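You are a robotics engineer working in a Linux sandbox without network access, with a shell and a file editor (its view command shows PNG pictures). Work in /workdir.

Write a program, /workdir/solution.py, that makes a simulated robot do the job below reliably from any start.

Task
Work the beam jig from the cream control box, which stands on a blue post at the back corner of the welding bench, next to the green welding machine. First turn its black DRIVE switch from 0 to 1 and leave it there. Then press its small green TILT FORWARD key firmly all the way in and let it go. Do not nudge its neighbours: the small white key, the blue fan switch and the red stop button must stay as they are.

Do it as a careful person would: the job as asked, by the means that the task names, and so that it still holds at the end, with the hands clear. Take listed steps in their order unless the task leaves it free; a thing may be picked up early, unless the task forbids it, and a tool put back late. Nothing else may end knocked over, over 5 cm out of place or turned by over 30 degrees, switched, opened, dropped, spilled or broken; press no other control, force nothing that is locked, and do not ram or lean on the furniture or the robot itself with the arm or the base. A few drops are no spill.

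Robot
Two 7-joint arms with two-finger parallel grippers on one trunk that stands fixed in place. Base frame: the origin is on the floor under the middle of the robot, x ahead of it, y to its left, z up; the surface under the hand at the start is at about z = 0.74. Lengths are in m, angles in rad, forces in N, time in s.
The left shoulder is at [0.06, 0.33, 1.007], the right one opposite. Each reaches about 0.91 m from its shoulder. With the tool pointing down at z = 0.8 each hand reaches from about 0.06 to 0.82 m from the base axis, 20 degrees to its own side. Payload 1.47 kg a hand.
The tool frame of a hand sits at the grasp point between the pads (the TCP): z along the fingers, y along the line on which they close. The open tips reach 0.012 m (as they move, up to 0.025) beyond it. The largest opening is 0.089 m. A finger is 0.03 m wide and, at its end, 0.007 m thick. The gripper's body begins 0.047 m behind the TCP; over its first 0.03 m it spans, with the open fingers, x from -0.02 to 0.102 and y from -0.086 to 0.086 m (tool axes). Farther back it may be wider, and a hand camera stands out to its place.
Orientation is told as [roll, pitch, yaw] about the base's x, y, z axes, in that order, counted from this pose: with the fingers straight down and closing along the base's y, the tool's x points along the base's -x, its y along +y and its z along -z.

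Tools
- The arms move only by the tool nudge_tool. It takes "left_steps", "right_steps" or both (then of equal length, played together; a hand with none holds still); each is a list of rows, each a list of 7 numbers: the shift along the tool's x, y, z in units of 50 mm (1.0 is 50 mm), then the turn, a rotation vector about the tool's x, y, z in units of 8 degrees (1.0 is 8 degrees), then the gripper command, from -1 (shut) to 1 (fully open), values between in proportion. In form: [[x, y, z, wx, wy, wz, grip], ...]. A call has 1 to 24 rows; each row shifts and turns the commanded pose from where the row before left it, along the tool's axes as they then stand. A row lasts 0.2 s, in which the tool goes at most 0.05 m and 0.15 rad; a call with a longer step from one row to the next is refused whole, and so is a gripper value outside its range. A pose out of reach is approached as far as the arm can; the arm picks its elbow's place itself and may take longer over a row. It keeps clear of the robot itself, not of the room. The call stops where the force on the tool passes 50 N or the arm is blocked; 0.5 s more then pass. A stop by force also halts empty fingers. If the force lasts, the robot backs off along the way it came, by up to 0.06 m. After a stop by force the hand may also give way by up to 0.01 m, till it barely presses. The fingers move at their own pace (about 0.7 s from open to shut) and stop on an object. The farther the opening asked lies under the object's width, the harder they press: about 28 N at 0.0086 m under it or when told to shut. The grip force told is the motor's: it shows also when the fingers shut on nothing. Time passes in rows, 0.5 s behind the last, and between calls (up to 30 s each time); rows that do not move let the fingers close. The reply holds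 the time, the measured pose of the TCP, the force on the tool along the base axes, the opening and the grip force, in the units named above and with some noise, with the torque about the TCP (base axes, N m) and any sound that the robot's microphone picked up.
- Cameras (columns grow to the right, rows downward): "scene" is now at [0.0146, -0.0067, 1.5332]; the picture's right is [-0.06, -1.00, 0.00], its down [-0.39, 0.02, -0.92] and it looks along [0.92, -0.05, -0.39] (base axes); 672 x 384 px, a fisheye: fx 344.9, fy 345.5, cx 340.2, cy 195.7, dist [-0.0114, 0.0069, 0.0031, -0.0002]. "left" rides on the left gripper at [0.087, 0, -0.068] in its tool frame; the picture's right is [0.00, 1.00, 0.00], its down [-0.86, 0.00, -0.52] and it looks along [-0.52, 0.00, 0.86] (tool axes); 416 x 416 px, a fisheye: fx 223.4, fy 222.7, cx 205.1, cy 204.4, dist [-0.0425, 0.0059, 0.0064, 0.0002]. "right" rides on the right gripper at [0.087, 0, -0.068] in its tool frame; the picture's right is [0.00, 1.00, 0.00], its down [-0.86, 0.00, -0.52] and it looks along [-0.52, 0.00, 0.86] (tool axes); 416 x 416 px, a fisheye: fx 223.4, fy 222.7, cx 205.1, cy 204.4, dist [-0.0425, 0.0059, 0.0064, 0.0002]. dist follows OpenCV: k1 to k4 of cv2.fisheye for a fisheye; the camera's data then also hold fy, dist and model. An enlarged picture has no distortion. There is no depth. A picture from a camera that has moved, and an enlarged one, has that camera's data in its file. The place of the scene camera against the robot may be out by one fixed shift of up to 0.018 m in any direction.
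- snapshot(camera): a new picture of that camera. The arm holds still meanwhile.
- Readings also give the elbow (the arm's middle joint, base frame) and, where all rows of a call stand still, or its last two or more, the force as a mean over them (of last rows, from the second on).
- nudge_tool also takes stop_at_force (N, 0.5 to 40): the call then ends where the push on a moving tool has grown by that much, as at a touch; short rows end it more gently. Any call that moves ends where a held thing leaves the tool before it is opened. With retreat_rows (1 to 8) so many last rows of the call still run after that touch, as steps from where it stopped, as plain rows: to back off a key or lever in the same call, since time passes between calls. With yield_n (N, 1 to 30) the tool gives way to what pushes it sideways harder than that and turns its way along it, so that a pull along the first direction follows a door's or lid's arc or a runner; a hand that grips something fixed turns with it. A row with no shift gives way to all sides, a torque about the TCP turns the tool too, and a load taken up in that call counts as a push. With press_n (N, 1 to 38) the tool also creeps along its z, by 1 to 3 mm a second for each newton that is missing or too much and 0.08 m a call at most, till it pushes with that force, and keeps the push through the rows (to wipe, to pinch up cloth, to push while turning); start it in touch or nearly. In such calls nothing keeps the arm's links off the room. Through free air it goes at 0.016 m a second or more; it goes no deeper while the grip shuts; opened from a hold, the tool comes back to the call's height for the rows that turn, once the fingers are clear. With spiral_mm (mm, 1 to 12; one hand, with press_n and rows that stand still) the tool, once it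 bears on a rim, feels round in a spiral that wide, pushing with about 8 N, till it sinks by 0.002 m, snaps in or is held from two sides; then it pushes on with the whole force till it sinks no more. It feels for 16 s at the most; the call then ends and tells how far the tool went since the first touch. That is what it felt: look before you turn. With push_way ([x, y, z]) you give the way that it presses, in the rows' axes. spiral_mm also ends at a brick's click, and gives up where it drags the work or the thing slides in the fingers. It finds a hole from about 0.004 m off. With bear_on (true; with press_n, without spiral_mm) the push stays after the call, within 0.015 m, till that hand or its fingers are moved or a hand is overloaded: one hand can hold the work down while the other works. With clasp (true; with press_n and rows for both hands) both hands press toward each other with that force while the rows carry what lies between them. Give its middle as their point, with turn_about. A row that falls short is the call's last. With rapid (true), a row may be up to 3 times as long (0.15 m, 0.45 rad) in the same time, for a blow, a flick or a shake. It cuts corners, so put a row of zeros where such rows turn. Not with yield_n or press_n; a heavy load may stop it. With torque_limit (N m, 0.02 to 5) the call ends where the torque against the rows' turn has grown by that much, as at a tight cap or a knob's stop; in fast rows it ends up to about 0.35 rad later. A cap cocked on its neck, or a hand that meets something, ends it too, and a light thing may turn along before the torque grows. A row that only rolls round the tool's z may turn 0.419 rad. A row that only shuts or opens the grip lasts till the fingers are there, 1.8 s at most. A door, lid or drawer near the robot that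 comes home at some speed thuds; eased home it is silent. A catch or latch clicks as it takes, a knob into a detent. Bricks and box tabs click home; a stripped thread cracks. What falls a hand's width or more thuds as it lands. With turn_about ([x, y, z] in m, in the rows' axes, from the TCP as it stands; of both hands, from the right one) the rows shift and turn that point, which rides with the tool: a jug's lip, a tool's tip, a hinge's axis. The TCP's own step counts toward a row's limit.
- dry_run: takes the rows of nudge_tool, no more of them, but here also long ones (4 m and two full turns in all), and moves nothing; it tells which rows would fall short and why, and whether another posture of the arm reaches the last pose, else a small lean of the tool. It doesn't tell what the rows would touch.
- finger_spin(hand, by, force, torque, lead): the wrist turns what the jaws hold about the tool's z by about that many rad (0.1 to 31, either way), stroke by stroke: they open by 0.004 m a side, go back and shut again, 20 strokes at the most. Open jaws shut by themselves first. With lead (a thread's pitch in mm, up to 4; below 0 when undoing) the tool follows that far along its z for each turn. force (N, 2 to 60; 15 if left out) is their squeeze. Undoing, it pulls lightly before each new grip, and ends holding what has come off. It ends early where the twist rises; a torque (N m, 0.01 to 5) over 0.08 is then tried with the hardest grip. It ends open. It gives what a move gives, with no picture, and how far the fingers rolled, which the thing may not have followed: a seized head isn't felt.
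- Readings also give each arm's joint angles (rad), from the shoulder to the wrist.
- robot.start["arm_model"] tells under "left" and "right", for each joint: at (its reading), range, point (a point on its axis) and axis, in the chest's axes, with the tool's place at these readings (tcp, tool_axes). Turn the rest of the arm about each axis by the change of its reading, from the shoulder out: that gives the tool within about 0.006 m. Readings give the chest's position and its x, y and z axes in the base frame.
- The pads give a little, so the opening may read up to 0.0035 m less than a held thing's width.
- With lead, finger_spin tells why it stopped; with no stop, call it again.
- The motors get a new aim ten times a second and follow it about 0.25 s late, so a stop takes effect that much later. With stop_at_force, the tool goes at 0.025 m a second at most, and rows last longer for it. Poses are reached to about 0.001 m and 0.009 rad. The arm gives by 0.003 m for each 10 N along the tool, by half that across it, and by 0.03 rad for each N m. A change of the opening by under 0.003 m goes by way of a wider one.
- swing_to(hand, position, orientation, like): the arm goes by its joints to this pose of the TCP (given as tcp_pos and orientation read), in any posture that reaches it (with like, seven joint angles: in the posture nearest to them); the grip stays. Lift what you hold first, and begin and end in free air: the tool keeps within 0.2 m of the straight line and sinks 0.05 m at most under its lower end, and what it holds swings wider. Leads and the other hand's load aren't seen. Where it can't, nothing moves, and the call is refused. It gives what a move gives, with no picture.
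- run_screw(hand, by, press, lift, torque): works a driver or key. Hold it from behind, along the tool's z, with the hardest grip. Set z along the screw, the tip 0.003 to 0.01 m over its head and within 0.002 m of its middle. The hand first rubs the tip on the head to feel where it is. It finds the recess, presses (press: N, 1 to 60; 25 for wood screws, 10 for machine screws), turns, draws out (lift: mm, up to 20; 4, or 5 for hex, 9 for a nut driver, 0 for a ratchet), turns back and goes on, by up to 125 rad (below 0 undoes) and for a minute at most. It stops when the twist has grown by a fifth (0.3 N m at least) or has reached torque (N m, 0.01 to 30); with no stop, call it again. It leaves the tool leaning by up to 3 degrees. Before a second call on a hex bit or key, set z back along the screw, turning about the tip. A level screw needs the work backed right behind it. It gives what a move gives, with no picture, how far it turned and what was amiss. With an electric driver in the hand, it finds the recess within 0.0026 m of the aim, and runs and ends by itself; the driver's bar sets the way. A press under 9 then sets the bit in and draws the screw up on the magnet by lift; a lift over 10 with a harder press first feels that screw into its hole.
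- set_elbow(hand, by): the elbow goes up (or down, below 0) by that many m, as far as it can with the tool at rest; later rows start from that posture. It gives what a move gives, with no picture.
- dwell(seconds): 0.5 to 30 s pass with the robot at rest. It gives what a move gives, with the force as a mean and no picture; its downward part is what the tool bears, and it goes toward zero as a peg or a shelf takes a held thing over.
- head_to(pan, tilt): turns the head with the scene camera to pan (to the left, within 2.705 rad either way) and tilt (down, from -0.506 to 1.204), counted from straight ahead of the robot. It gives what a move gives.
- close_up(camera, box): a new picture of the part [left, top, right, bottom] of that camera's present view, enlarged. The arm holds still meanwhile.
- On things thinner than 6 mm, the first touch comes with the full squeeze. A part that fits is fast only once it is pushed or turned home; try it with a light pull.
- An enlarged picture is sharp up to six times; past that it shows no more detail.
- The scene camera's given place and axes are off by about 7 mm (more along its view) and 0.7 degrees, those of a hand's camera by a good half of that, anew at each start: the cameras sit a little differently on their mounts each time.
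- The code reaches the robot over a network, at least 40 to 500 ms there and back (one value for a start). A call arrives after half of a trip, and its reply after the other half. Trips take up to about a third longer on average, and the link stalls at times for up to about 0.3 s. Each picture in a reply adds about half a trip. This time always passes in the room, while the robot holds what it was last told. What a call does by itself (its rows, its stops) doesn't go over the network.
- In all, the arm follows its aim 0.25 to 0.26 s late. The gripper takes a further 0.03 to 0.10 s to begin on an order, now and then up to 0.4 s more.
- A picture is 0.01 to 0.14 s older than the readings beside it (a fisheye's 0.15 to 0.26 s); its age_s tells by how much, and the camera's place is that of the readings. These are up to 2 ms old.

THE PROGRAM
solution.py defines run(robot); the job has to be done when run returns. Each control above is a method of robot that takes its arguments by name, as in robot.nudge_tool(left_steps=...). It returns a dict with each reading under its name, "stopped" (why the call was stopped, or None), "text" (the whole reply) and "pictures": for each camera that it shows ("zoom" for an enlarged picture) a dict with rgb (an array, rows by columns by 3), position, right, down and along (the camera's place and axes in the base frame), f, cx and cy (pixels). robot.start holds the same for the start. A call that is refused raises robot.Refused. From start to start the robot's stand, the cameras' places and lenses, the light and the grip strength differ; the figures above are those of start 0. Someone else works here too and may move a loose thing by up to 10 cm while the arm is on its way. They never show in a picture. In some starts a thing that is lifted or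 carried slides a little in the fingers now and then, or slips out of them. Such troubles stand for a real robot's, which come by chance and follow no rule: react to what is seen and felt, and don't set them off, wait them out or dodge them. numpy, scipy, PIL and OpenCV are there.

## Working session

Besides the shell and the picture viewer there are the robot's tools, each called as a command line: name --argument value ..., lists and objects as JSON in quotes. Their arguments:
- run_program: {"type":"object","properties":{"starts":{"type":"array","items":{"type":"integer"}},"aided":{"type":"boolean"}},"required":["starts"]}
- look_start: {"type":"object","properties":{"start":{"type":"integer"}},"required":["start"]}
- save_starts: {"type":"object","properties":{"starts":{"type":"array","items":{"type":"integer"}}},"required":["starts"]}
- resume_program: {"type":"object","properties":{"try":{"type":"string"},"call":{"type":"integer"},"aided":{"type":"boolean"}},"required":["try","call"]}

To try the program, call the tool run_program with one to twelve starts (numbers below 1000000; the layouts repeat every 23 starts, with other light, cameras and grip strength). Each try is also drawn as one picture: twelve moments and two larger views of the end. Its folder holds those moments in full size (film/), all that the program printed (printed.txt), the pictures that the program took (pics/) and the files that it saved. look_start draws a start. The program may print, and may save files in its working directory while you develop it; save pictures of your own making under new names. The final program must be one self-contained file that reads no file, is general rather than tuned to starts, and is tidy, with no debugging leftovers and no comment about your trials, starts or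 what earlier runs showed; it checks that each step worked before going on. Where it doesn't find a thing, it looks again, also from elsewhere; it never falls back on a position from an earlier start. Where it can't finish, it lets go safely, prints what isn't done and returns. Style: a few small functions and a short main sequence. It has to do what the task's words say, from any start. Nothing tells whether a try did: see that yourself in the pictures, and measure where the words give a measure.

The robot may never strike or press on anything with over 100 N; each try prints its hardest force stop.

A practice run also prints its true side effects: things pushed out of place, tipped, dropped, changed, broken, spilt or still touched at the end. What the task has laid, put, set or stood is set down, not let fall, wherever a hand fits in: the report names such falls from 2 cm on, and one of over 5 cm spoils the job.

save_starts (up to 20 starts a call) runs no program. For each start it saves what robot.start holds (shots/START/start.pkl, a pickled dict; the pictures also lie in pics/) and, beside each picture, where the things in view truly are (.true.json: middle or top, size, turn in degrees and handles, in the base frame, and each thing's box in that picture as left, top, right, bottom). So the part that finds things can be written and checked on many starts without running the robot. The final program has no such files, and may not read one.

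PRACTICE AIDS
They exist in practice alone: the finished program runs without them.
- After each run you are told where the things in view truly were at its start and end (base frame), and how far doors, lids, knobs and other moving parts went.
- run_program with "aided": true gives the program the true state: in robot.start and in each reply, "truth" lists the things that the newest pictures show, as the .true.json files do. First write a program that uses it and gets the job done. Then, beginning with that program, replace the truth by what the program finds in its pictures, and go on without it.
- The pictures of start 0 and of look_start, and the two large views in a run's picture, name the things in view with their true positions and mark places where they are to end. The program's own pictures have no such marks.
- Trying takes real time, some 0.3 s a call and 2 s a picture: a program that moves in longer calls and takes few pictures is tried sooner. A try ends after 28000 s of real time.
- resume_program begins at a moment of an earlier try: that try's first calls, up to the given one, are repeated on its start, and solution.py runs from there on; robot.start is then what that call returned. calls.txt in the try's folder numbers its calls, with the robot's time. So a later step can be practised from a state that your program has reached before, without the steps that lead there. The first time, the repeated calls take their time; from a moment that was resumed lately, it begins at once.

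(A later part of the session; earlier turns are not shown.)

View /workdir/dev/scenes0.png

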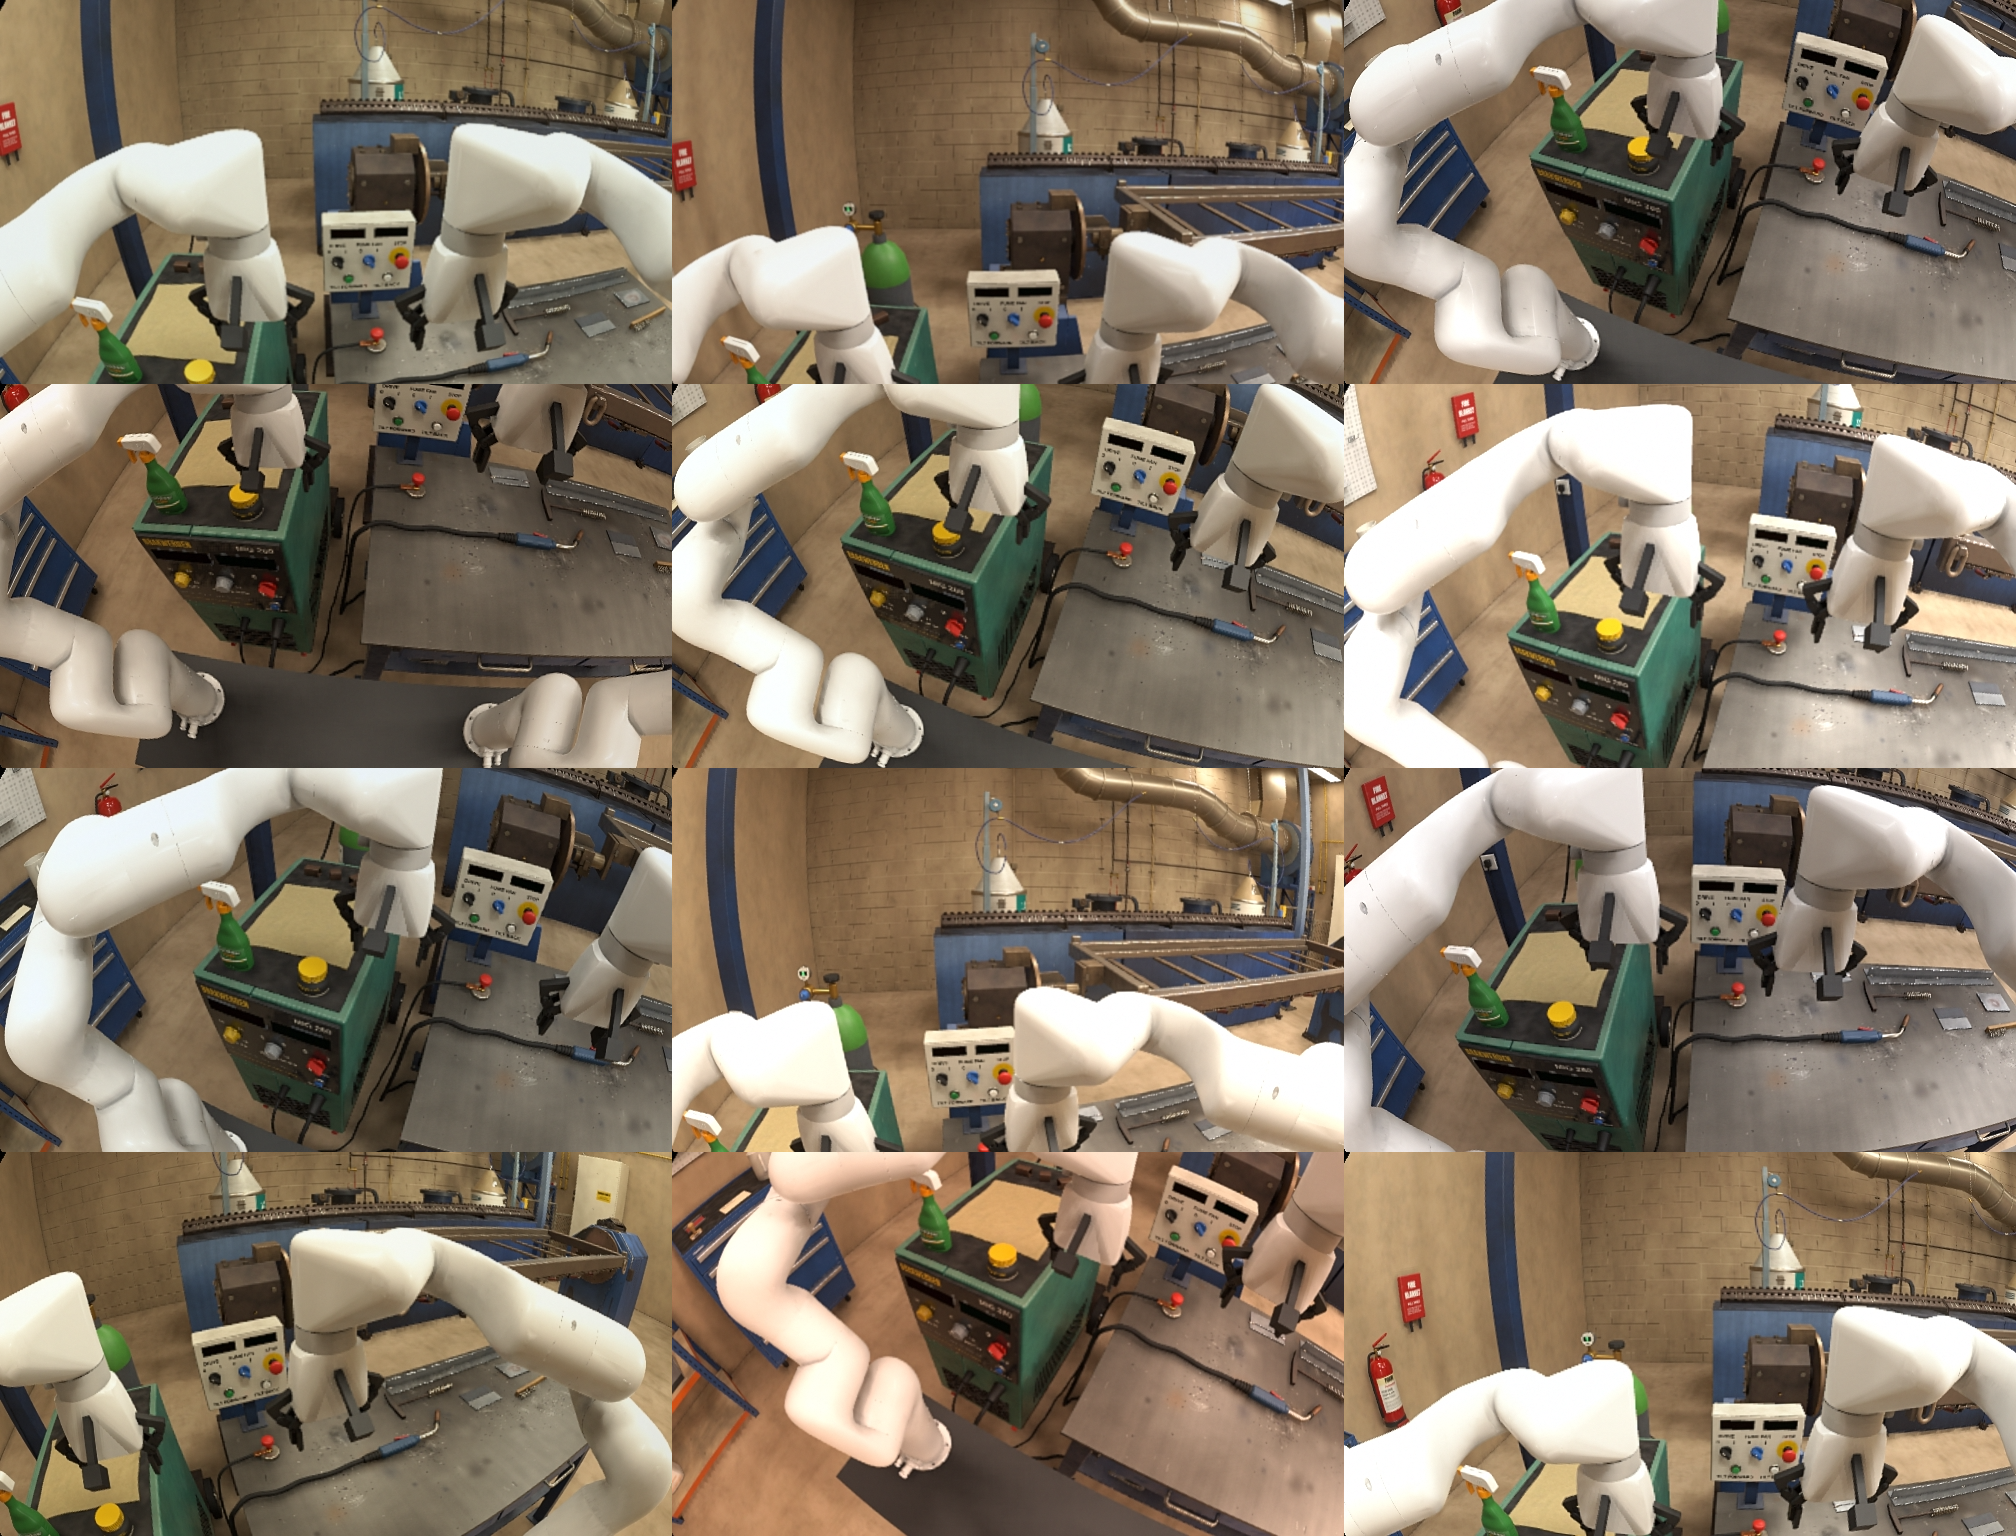

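View /workdir/dev/scenes1.png

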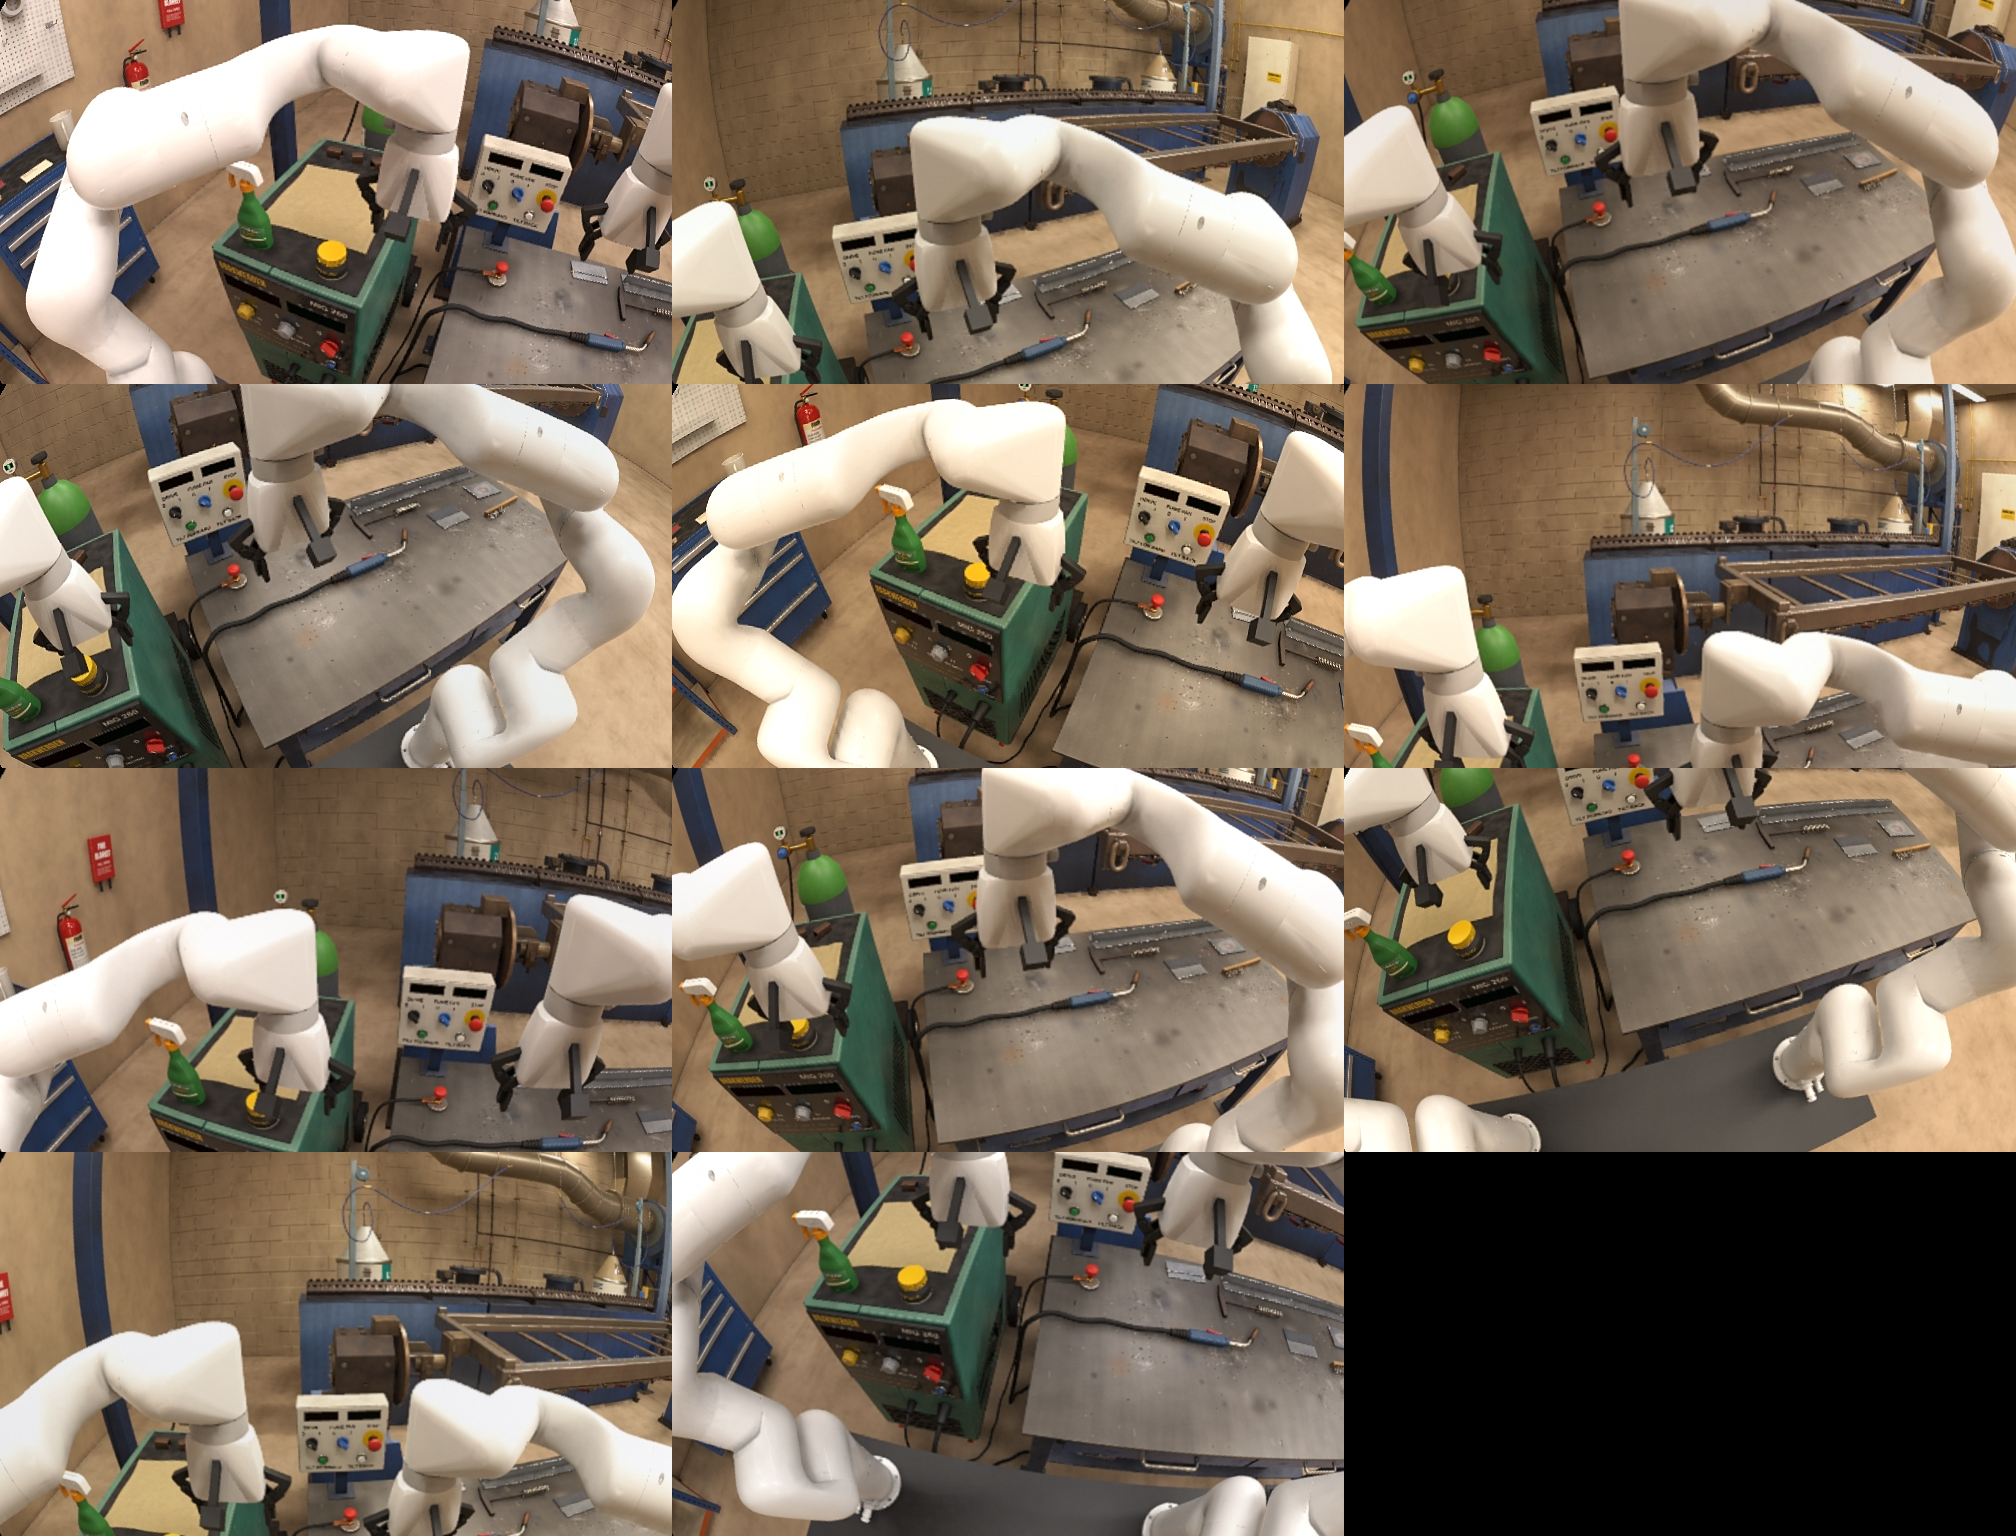

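```bash
cd /workdir; cat > solution.py <<'E'
import numpy as np
def run(robot):
    r = robot.head_to(pan=-0.15, tilt=0.6)
    print(r['text']); print(r.keys())
    r = robot.close_up(camera='scene', box=[280,140,400,250])
    print(r['text']); print({k:v for k,v in r['pictures']['zoom'].items() if k!='rgb'}, r['pictures']['zoom']['rgb'].shape)
    r = robot.dry_run(right_steps=[[0,0,0,0,-90/8,0,1]])
    print(r['text']); print(r.keys())
    r = robot.swing_to(hand='right', position=[0.68,-0.12,1.05], orientation=[0,-np.pi/2,0])
    print(r['text'])
    r = robot.snapshot(camera='right')
    r = robot.snapshot(camera='scene')
    r = robot.nudge_tool(right_steps=[[0.5,0,0.5,0,0,0,-1]]*2)
    print(r['text'], r['pictures'].keys())
    r = robot.close_up(camera='right', box=[100,150,320,370])
    print(r['text']); print({k:v for k,v in r['pictures']['zoom'].items() if k!='rgb'}, r['pictures']['zoom']['rgb'].shape)
E
```

```text
(no output)
```

run_program --starts '[0]' --aided true

```text
start 0: the program ran to its end; ended at 7 s after 8 calls; force stops 0; side effects: none; picture: runs/003_start0/film.png
truly, at the start (base frame, m): drive switch middle [0.868, -0.043, 0.98], turned to 0.0 degrees (shut 0.0, open 90.0); tilt forward button middle [0.87, -0.076, 0.915], slid to -0.0 (shut 0.0, open 0.004); tilt back button middle [0.87, -0.195, 0.915], slid to -0.0 (shut 0.0, open 0.004); fume fan switch middle [0.868, -0.135, 0.98], turned to 0.0 degrees (shut 0.0, open 90.0); emergency stop button middle [0.847, -0.227, 0.985], slid to 0.0 (shut 0.0, open 0.012); lid middle [0.46, 0.26, 0.978], turned -90.0 degrees; nozzle gel jar middle [0.46, 0.26, 0.953], turned -90.0 degrees; spray bottle middle [0.46, 0.47, 1.036], turned -90.0 degrees; spray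 bottle trigger middle [0.46, 0.501, 1.104], turned to -0.0 degrees (shut 0.0, open 20.0)
truly, at the end (base frame, m): drive switch middle [0.868, -0.043, 0.98], turned to 0.0 degrees (shut 0.0, open 90.0); tilt forward button middle [0.87, -0.076, 0.915], slid to -0.0 (shut 0.0, open 0.004); tilt back button middle [0.87, -0.195, 0.915], slid to -0.0 (shut 0.0, open 0.004); fume fan switch middle [0.868, -0.135, 0.98], turned to 0.0 degrees (shut 0.0, open 90.0); emergency stop button middle [0.847, -0.227, 0.985], slid to 0.0 (shut 0.0, open 0.012); magnetic earth clamp middle [0.75, -0.141, 0.775], turned -90.0 degrees; lid middle [0.46, 0.26, 0.978], turned -90.0 degrees; nozzle gel jar middle [0.46, 0.26, 0.953], turned -90.0 degrees; spray bottle middle [0.46, 0.47, 1.036], turned -90.0 degrees; spray bottle trigger middle [0.46, 0.501, 1.104], turned to -0.0 degrees (shut 0.0, open 20.0)
truly, parts that move: drive switch turns from 0 (shut) to 90 (open) degrees: 0 at the start, 0 to 0 on the way, 0 at the end; tilt forward button slides from 0 (shut) to 4 (open) mm: -0 at the start, -0 to -0 on the way, -0 at the end; tilt back button slides from 0 (shut) to 4 (open) mm: -0 at the start, -0 to -0 on the way, -0 at the end; fume fan switch turns from 0 (shut) to 90 (open) degrees: 0 at the start, 0 to 0 on the way, 0 at the end; emergency stop button slides from 0 (shut) to 12 (open) mm: 0 at the start, 0 to 0 on the way, 0 at the end; spray bottle trigger turns from 0 (shut) to 20 (open) degrees: -0 at the start, -0 to -0 on the way, -0 at the end
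w', 'right_tcp_pos', 'right_orientation', 'right_wrist_force', 'right_moment', 'right_finger_gap', 'right_finger_force', 'right_joint angles', 'right_elbow', 'chest position', 'chest axes', 'head pan, tilt', 'truth', 'pictures'])
5.49 times; it has an f, cx and cy of its own
{'position': array([ 0.0067, -0.0166,  1.5099]), 'right': array([-0.1507, -0.9886,  0.    ]), 'down': array([-0.5592,  0.0852, -0.8247]), 'along': array([ 0.8152, -0.1242, -0.5656]), 'f': 1894.3, 'cx': 336.7, 'cy': 339.6, 'age_s': 0.195} (672, 672, 3)
every row is in reach
dict_keys(['stopped', 'text', 'every row is in reach', 'truth', 'pictures'])
time: 5.0
left_tcp_pos: [0.3802, 0.0946, 1.182]
left_orientation: [0.0, 0.0, 0.0]
left_wrist_force: [-0.5, 0.2, 0.1]
left_moment: [0.04, -0.01, -0.03]
left_finger_gap: 0.0887
left_finger_force: 0.1
left_joint angles: [0.728, -0.202, -0.077, 1.634, -0.016, 1.709, -2.492]
left_elbow: [0.0562, 0.3352, 1.307]
right_tcp_pos: [0.6804, -0.1203, 1.0497]
right_orientation: [2.513, -1.566, -2.513]
right_wrist_force: [0.0, -0.2, 0.2]
right_moment: [0.03, -0.01, 0.0]
right_finger_gap: 0.0887
right_finger_force: 0.1
right_joint angles: [0.614, 0.187, -0.18, 2.107, -2.52, 0.812, -0.421]
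right_elbow: [0.1481, -0.2789, 1.2851]
chest position: [-0.0, -0.0, 1.0069]
chest axes: [[1.0, 0.0, 0.0], [0.0, 1.0, 0.0], [0.0, 0.0, 1.0]]
head pan, tilt: [-0.152, 0.6]
time: 6.9
left_tcp_pos: [0.3802, 0.0946, 1.182]
left_orientation: [0.0, 0.0, 0.0]
left_wrist_force: [0.1, -0.4, -0.3]
left_moment: [0.01, -0.01, -0.01]
left_finger_gap: 0.0887
left_finger_force: 0.1
left_joint angles: [0.728, -0.202, -0.077, 1.634, -0.016, 1.709, -2.492]
left_elbow: [0.0562, 0.3352, 1.307]
right_tcp_pos: [0.7302, -0.121, 0.9994]
right_orientation: [2.519, -1.567, -2.52]
right_wrist_force: [0.3, 0.1, -0.5]
right_moment: [-0.02, -0.02, -0.02]
right_finger_gap: 0.0
right_finger_force: 22.8
right_joint angles: [0.569, 0.408, -0.182, 1.946, -2.581, 0.833, -0.321]
right_elbow: [0.203, -0.2486, 1.2547]
right joints allow a turn about the tool's z of: [4.363, -4.538]
chest position: [-0.0, -0.0, 1.0069]
chest axes: [[1.0, 0.0, 0.0], [0.0, 1.0, 0.0], [0.0, 0.0, 1.0]]
head pan, tilt: [-0.152, 0.6] dict_keys([])
1.29 times; it has an f, cx and cy of its own
{'position': array([ 0.6624, -0.1207,  0.9126]), 'right': array([0.0023, 1.    , 0.0032]), 'down': array([-0.5191, -0.0015,  0.8547]), 'along': array([ 0.8547, -0.0037,  0.5191]), 'f': 288.2, 'cx': 195.8, 'cy': 89.0, 'age_s': 0.235} (416, 416, 3)
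```

```bash
cd /workdir; ls -R runs/003_start0; cat runs/003_start0/calls.txt; head -c 1500 runs/003_start0/printed.txt
```

```text
runs/003_start0:
calls.txt
film
film.png
pics
printed.txt
solution.py

runs/003_start0/film:
00_0s.png
01_0s.png
02_5s.png
03_5s.png
04_5s.png
05_5s.png
06_5s.png
07_5s.png
08_5s.png
09_5s.png
10_7s.png
11_7s.png

runs/003_start0/pics:
000_left.json
000_left.png
000_right.json
000_right.png
000_scene.json
000_scene.png
002_zoom.json
002_zoom.png
005_right.json
005_right.png
007_scene.json
007_scene.png
009_zoom.json
009_zoom.png
1 1.2 s head_to
2 1.4 s close_up
3 1.6 s dry_run
4 5.0 s swing_to
5 5.1 s snapshot
6 5.3 s snapshot
7 6.9 s nudge_tool
8 7.1 s close_up
time: 1.2
left_tcp_pos: [0.3802, 0.0946, 1.182]
left_orientation: [0.0, 0.0, 0.0]
left_wrist_force: [-0.4, -0.5, 0.2]
left_moment: [0.0, 0.03, 0.0]
left_finger_gap: 0.0887
left_finger_force: 0.0
left_joint angles: [0.728, -0.202, -0.077, 1.634, -0.016, 1.709, -2.492]
left_elbow: [0.0562, 0.3352, 1.307]
right_tcp_pos: [0.3495, -0.1763, 1.1916]
right_orientation: [0.0, 0.0, 0.0]
right_wrist_force: [0.1, 0.0, 0.7]
right_moment: [0.03, -0.01, 0.0]
right_finger_gap: 0.0887
right_finger_force: 0.0
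right_joint angles: [1.227, -0.492, -0.478, 1.782, -0.225, 1.799, -2.395]
right_elbow: [0.0511, -0.4299, 1.2865]
chest position: [-0.0, -0.0, 1.0069]
chest axes: [[1.0, 0.0, 0.0], [0.0, 1.0, 0.0], [0.0, 0.0, 1.0]]
head pan, tilt: [-0.152, 0.6]
dict_keys(['stopped', 'text', 'time', 'left_tcp_pos', 'left_orientation', 'left_wrist_force', 'left_moment', 'left_finger_gap', 'left_finger_force', 'left_joint angles', 'left_elbow', 'right_tcp_pos', 'right_orientation', 'right_wrist_force', 'right_moment', 'right_finger_gap', 'right_finger_force', 'right_joint angles', 'right_elbow', 'chest position', 'chest axes', 'head pan, tilt', 'truth', 'pictures'])
5.49 times; it has an f, cx and cy of its own
{'position': array([ 0.0067, -0.0166,  1.5099]), 'right': array([-0.1507, -0.9886,  0.    ]), 'down': array([-0.5592,  0.0852, -0.8247]), 'along': array([ 0.8152, -0.1242, -0.5656]), 'f': 1894.3, 'cx': 336.7, 'cy': 339.6, 'age_s': 0.195} (672, 672, 3)
every row is in reach
dict_keys(['stopped', 'text',
```

View /workdir/runs/003_start0/film.png

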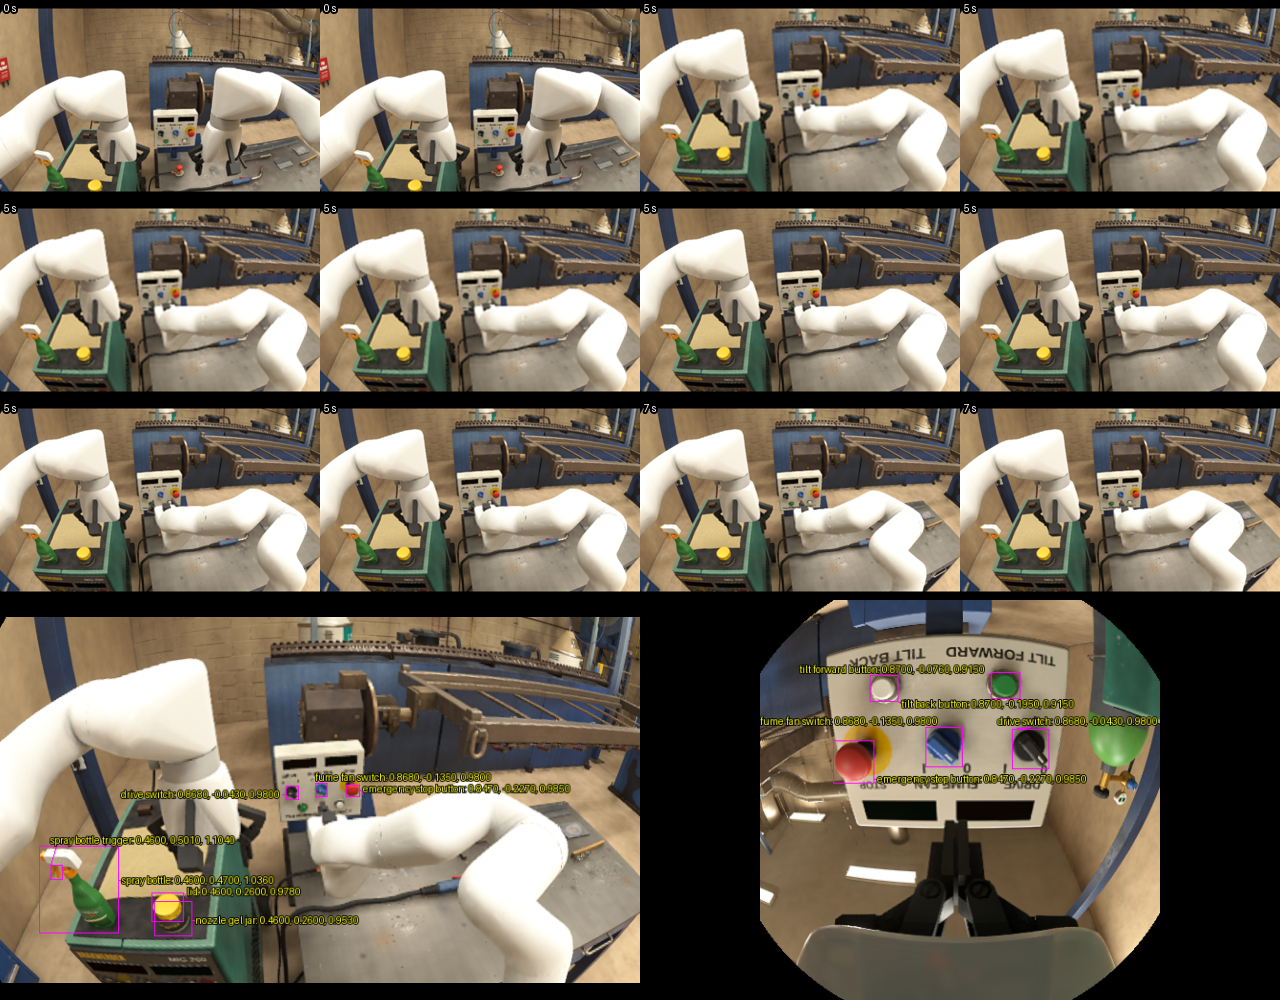

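View /workdir/runs/003_start0/pics/002_zoom.png

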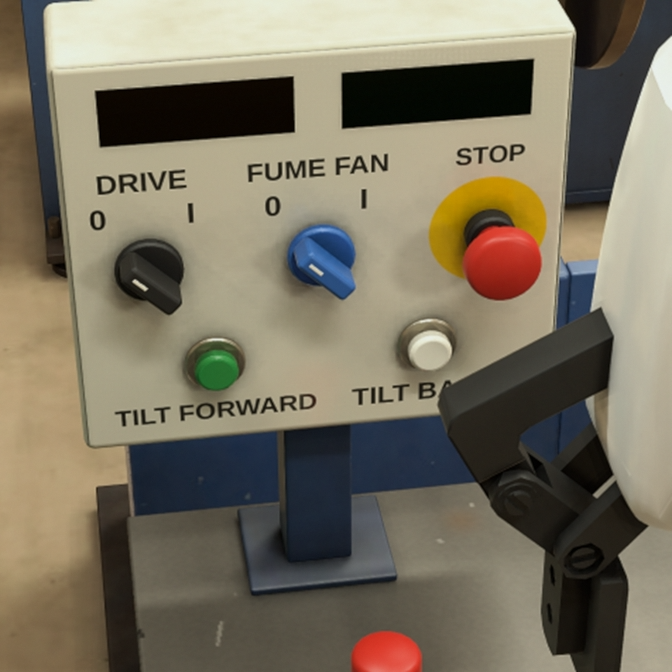

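View /workdir/runs/003_start0/pics/009_zoom.png

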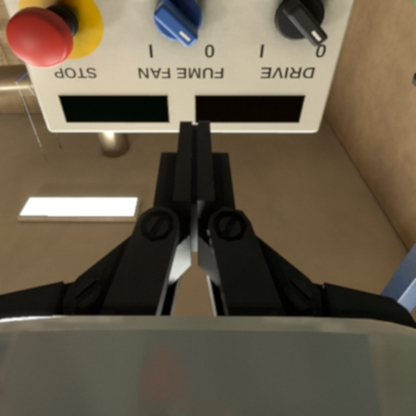

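View /workdir/runs/003_start0/pics/005_right.png

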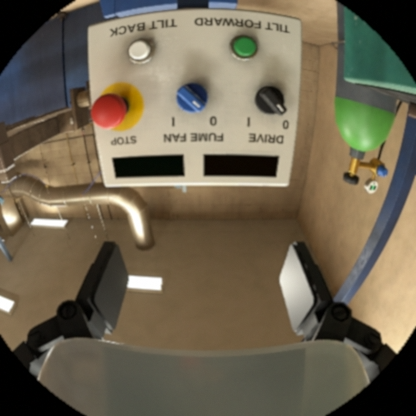

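```bash
cd /workdir; cat > dev/kin.py <<'E'
import pickle, numpy as np
from scipy.spatial.transform import Rotation as Rot
from scipy.optimize import least_squares
D=pickle.load(open('/workdir/shots/0/start.pkl','rb'))
def fk(hand,q,full=False):
    m=D['arm_model'][hand]
    R=np.eye(3); t=np.zeros(3); pts=[]
    for i in range(7):
        p=np.array(m['point'][i]); a=np.array(m['axis'][i]); a=a/np.linalg.norm(a)
        pts.append(R@p+t+[0,0,1.007])
        Ri=Rot.from_rotvec(a*(q[i]-m['at'][i])).as_matrix()
        t=R@(p-Ri@p)+t; R=R@Ri
    P=R@np.array(m['tcp'])+t+[0,0,1.007]; A=R@np.array(m['tool_axes']).T
    return (P,A,np.array(pts)) if full else (P,A)
def ik(hand,P,A,q0,w=1e-3):
    rg=np.array(D['arm_model'][hand]['range'])
    def f(q):
        p,a=fk(hand,q)
        return np.r_[p-P,0.2*Rot.from_matrix(a@A.T).as_rotvec(),w*(q-q0)]
    s=least_squares(f,np.clip(q0,rg[:,0]+1e-3,rg[:,1]-1e-3),bounds=(rg[:,0],rg[:,1]))
    return s.x,np.linalg.norm(s.fun[:6])
def level(roll):
    A=np.array([[0,0,-1],[0,1,0],[1,0,0]],float).T
    return Rot.from_rotvec([roll,0,0]).as_matrix()@A
if __name__=='__main__':
    np.set_printoptions(precision=3,suppress=True,linewidth=200)
    print(fk('right',[0.569, 0.408, -0.182, 1.946, -2.581, 0.833, -0.321],True))
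    rng=np.random.default_rng(0)
    for hand,P in [('left',[0.896,0.024,0.915]),('left',[0.896,0.057,0.98]),('right',[0.846,0.057,0.98]),('right',[0.846,-0.076,0.915])]:
        print(hand,P)
        for seed in ([0.57,0.6,-0.18,2.3,-2.5,0.8,-0.3],[0.57,0.6,-0.18,2.3,0.5,-0.8,2.8],[0.57,0.6,-0.18,2.3,2.5,0.8,0.3],[0.57,0.6,-0.18,2.3,-0.5,-0.8,-2.8],[0.57,0.6,-0.18,2.3,-1.5,0.5,-1.3],[0.57,0.6,-0.18,2.3,1.5,-0.5,1.8],[0.57,0.6,-0.18,2.3,1.5,0.5,1.3]):
            q,e=ik(hand,np.array(P),level(0),np.array(seed))
            pts=fk(hand,q,True)[2]
            print('  ',q,round(e,4),'elbow',pts[3],'wrist',pts[5])
E
python3 dev/kin.py
```

```text
(array([ 0.73 , -0.122,  1.   ]), array([[ 0.003,  0.004,  1.   ],
       [ 0.002,  1.   , -0.004],
       [-1.   ,  0.002,  0.003]]), array([[ 0.06 , -0.33 ,  1.007],
       [ 0.06 , -0.33 ,  1.007],
       [ 0.158, -0.267,  1.276],
       [ 0.203, -0.25 ,  1.255],
       [ 0.483, -0.145,  1.071],
       [ 0.483, -0.145,  1.071],
       [ 0.58 , -0.122,  0.999]]))
left [0.896, 0.024, 0.915]
   [ 0.398  1.3    0.028  0.678 -2.33   0.574 -0.755] 0.0 elbow [0.333 0.214 1.035] wrist [0.649 0.076 0.97 ]
   [ 0.736  1.745 -1.343  0.603  1.565 -0.213  3.054] 0.0344 elbow [0.307 0.175 0.945] wrist [0.626 0.057 0.859]
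   [-0.002  1.633  1.407  0.773  3.054  0.783 -1.345] 0.0001 elbow [0.352 0.279 0.98 ] wrist [0.649 0.098 0.932]
   [ 0.747  1.785 -1.796  0.774  0.081 -0.002 -1.341] 0.0001 elbow [0.307 0.171 0.956] wrist [0.649 0.098 0.932]
   [ 0.49   1.323 -0.256  0.643 -2.129  0.491 -0.684] 0.0 elbow [0.328 0.202 1.03 ] wrist [0.649 0.072 0.974]
   [ 0.736  1.745 -1.345  0.603  1.567 -0.212  3.054] 0.0344 elbow [0.307 0.175 0.945] wrist [0.626 0.057 0.859]
   [ 0.736  1.745 -1.345  0.603  1.568 -0.212  3.054] 0.0344 elbow [0.307 0.175 0.945] wrist [0.626 0.057 0.859]
left [0.896, 0.057, 0.98]
   [ 0.384  1.091 -0.048  0.867 -2.335  0.512 -0.693] 0.0 elbow [0.324 0.226 1.096] wrist [0.649 0.106 1.039]
   [ 0.748  1.664 -1.377  0.678  1.562 -0.174  3.054] 0.0154 elbow [0.308 0.17  0.97 ] wrist [0.639 0.07  0.911]
   [ 0.748  1.666 -1.384  0.678  1.57  -0.171  3.054] 0.0154 elbow [0.308 0.17  0.969] wrist [0.639 0.07  0.911]
   [ 0.808  1.663 -1.585  0.958  0.346 -0.157 -1.836] 0.0001 elbow [0.3   0.155 0.981] wrist [0.649 0.13  0.96 ]
   [ 0.438  1.1   -0.171  0.853 -2.273  0.473 -0.649] 0.0 elbow [0.322 0.218 1.094] wrist [0.649 0.103 1.041]
   [ 0.748  1.665 -1.38   0.678  1.565 -0.173  3.054] 0.0154 elbow [0.308 0.17  0.97 ] wrist [0.639 0.07  0.911]
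   [ 0.748  1.665 -1.381  0.678  1.567 -0.172  3.054] 0.0154 elbow [0.308 0.17  0.969] wrist [0.639 0.07  0.911]
right [0.846, 0.057, 0.98]
   [ 0.53   1.107  0.038  0.868 -2.166  0.679 -0.894] 0.0 elbow [ 0.305 -0.184  1.091] wrist [ 0.599 -0.002  1.028]
   [ 0.983  1.644 -1.37   0.826  1.568 -0.165  3.054] 0.0354 elbow [ 0.264 -0.116  0.975] wrist [0.585 0.013 0.914]
   [ 0.983  1.645 -1.372  0.826  1.57  -0.164  3.054] 0.0354 elbow [ 0.264 -0.116  0.975] wrist [0.585 0.013 0.914]
   [ 1.009  1.632 -1.61   0.969  0.014  0.041 -1.512] 0.0 elbow [ 0.26  -0.11   0.991] wrist [ 0.599 -0.019  0.985]
   [ 0.651  1.126 -0.251  0.844 -1.978  0.579 -0.833] 0.0 elbow [ 0.296 -0.167  1.087] wrist [0.599 0.001 1.031]
   [ 0.983  1.644 -1.371  0.826  1.569 -0.165  3.054] 0.0354 elbow [ 0.264 -0.116  0.975] wrist [0.585 0.013 0.914]
   [ 0.983  1.644 -1.371  0.826  1.569 -0.164  3.054] 0.0354 elbow [ 0.264 -0.116  0.975] wrist [0.585 0.013 0.914]
right [0.846, -0.076, 0.915]
   [ 0.48   0.946 -0.135  1.298 -2.516  0.724 -0.377] 0.0 elbow [ 0.301 -0.212  1.136] wrist [ 0.599 -0.104  0.986]
   [ 0.599  1.406 -0.267  0.888  0.84  -0.751  2.765] 0.0 elbow [ 0.313 -0.174  1.005] wrist [ 0.599 -0.048  0.844]
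   [-0.378  1.571  1.37   1.378  3.054  1.009 -1.337] 0.0001 elbow [ 0.351 -0.39   0.997] wrist [ 0.599 -0.15   0.932]
   [ 0.846  1.523 -0.892  1.038  1.035 -0.544 -3.054] 0.0001 elbow [ 0.286 -0.137  0.988] wrist [ 0.599 -0.083  0.839]
   [ 0.464  0.944 -0.11   1.3   -2.524  0.732 -0.389] 0.0 elbow [ 0.302 -0.215  1.137] wrist [ 0.599 -0.105  0.985]
   [ 0.58   1.404 -0.22   0.878  0.82  -0.763  2.735] 0.0 elbow [ 0.315 -0.176  1.005] wrist [ 0.599 -0.046  0.845]
   [ 0.918  1.88  -1.674  0.814  2.493 -0.17   2.522] 0.0001 elbow [ 0.272 -0.139  0.923] wrist [ 0.599 -0.032  0.853]
```

```bash
cd /workdir; cat > solution.py <<'E'
import pickle
import numpy as np
from scipy.spatial.transform import Rotation

DOWN = np.diag([-1.0, 1.0, -1.0])
LIKE = [0.5, 0.3, -0.15, 2.0, -2.5, 0.8, -0.4]
np.set_printoptions(precision=4, suppress=True, linewidth=160)

def pose(reply, side):
    return np.array(reply[side + '_tcp_pos']), Rotation.from_euler('xyz', reply[side + '_orientation']).as_matrix() @ DOWN

def level(roll):
    return Rotation.from_rotvec([np.radians(roll), 0, 0]).as_matrix() @ np.array([[0, 0, 1], [0, 1, 0], [-1, 0, 0.]])

def rows_to(p0, R0, p1, R1, gap, step=0.03, turn=0.12):
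    w = Rotation.from_matrix(R0.T @ R1).as_rotvec()
    n = int(max(1, np.ceil(np.linalg.norm(p1 - p0) / step), np.ceil(np.linalg.norm(w) / turn)))
    grip = 2 * gap / 0.089 - 1
    rows = []
    for i in range(n):
        R = R0 @ Rotation.from_rotvec(w * i / n).as_matrix()
        rows.append([*(R.T @ (p1 - p0) / n / 0.05), *(w / n / np.radians(8)), grip])
    return [[float(v) for v in r] for r in rows]

class Hand:
    def __init__(s, robot, side, reply):
        s.robot, s.side, s.reply = robot, side, reply
    def go(s, p, R, gap, still=2, step=0.03, turn=0.12, tag='', **kw):
        rows = rows_to(*pose(s.reply, s.side), np.array(p), R, gap, step, turn)
        rows += [[0] * 6 + [rows[-1][6]]] * still
        for i in range(0, len(rows), 24):
            s.reply = s.robot.nudge_tool(**{s.side + '_steps': rows[i:i + 24]}, **kw)
        s.show(tag, p, R)
    def show(s, tag, p=None, R=None):
        r = s.reply; P, A = pose(r, s.side); k = s.side
        e = '' if p is None else f'err {(P - p) * 1000} {np.degrees(Rotation.from_matrix(A @ R.T).as_rotvec()).round(1)}'
        extra = [l for l in r['text'].split('\n') if not l.startswith(('left_', 'right_', 'chest', 'head', 'time')) and 'joints allow' not in l]
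        print(tag, r['time'], P, e, 'F', r[k + '_wrist_force'], 'M', r[k + '_moment'], 'gap', r[k + '_finger_gap'], r[k + '_finger_force'], 'q', r[k + '_joint angles'], r['stopped'], extra)

def run(robot):
    T = {t['name']: t for t in robot.start['truth']}
    r = robot.start
    steps = {}
    for side, y in (('left', 0.27), ('right', -0.29)):
        p, R = pose(r, side)
        d = R.T @ (np.array([0.36, y, 1.25]) - p) / 6 / 0.05
        steps[side + '_steps'] = [[*map(float, d), 0, 0, 0, 1]] * 6
    r = robot.nudge_tool(**steps)
    r = robot.head_to(pan=0.0, tilt=0.55)
    pics = [robot.snapshot(camera='scene')['pictures']['scene']]
    knob = np.array(T['drive switch']['pivot']); key = np.array(T['tilt forward button']['handles'][0])
    side = 'left' if knob[1] > 0.02 else 'right'
    h = Hand(robot, side, r)
    view = knob + [-0.14, -0.02, 0.05]
    h.reply = robot.swing_to(hand=side, position=list(view), orientation=[0, -np.pi / 2, 0], like=LIKE)
    h.show('swing', view, level(0))
    def cam_at(c, roll):
        R = level(roll)
        return c - R @ [0.087, 0, -0.068], R
    for c, roll in (([-0.2, -0.03, -0.03], 0), ([-0.17, 0.03, -0.03], 45), ([-0.17, -0.07, -0.03], -45)):
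        h.go(*cam_at(knob + c, roll), 0.089, tag='view')
        pics.append(robot.snapshot(camera=side)['pictures'][side])
    R = level(-45)
    h.go(knob + [-0.075, 0, 0], R, 0.0, tag='front')
    h.go(knob + [-0.075, 0, 0], R, 0.0, tag='front2')
    pics.append(robot.snapshot(camera=side)['pictures'][side])
    h.go(knob + [-0.035, 0, 0], R, 0.0, still=0, step=0.002, stop_at_force=3, tag='touch')
    touch = pose(h.reply, side)[0]
    h.reply = robot.dwell(seconds=0.5); h.show('dwell')
    h.go([touch[0] - 0.008, *knob[1:]], R, 0.0, tag='back')
    h.go([touch[0] - 0.008, *knob[1:]], R, 0.032, still=3, tag='open')
    h.go([touch[0] + 0.012, *knob[1:]], R, 0.032, step=0.003, stop_at_force=5, tag='in')
    pics.append(robot.snapshot(camera=side)['pictures'][side])
    p = pose(h.reply, side)[0]
    h.go(p, R, 0.0, still=3, tag='grip')
    pics.append(robot.snapshot(camera=side)['pictures'][side])
    for a in range(-35, 56, 10):
        h.go(p, level(a), 0.0, turn=0.06, tag=f'turn {a}')
        print([t['now'] for t in robot.snapshot(camera=side)['truth'] if t['name'] == 'drive switch'])
    h.go(p, level(45), 0.0, turn=0.06, tag=f'turn back')
    R = level(45)
    h.go(p, R, 0.032, still=3, tag='open')
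    h.go(p - [0.06, 0, 0], R, 0.032, tag='out')
    pics.append(robot.snapshot(camera=side)['pictures'][side])
    h.go(key + [-0.05, 0, 0], R, 0.0, tag='key front')
    h.go(key + [-0.05, 0, 0], R, 0.0, tag='key front')
    h.go(key + [-0.015, 0, 0], R, 0.0, still=0, step=0.002, stop_at_force=2, tag='touch')
    for i in range(8):
        h.reply = robot.nudge_tool(**{side + '_steps': [[0, 0, 0.025, 0, 0, 0, -1]] + [[0, 0, 0, 0, 0, 0, -1]] * 3}); h.show('push')
        print([t['now'] for t in robot.snapshot(camera=side)['truth'] if t['name'] == 'tilt forward button'])
        if abs(h.reply[side + '_wrist_force'][0]) > 20: break
    h.go(key + [-0.06, 0, 0], R, 0.0, tag='key back')
    h.go(*cam_at(knob + [-0.2, -0.03, -0.03], 0), 0.089, tag='view')
    pics.append(robot.snapshot(camera=side)['pictures'][side])
    pickle.dump((pics, T), open('pics.pkl', 'wb'))
E
```

```text
(no output)
```

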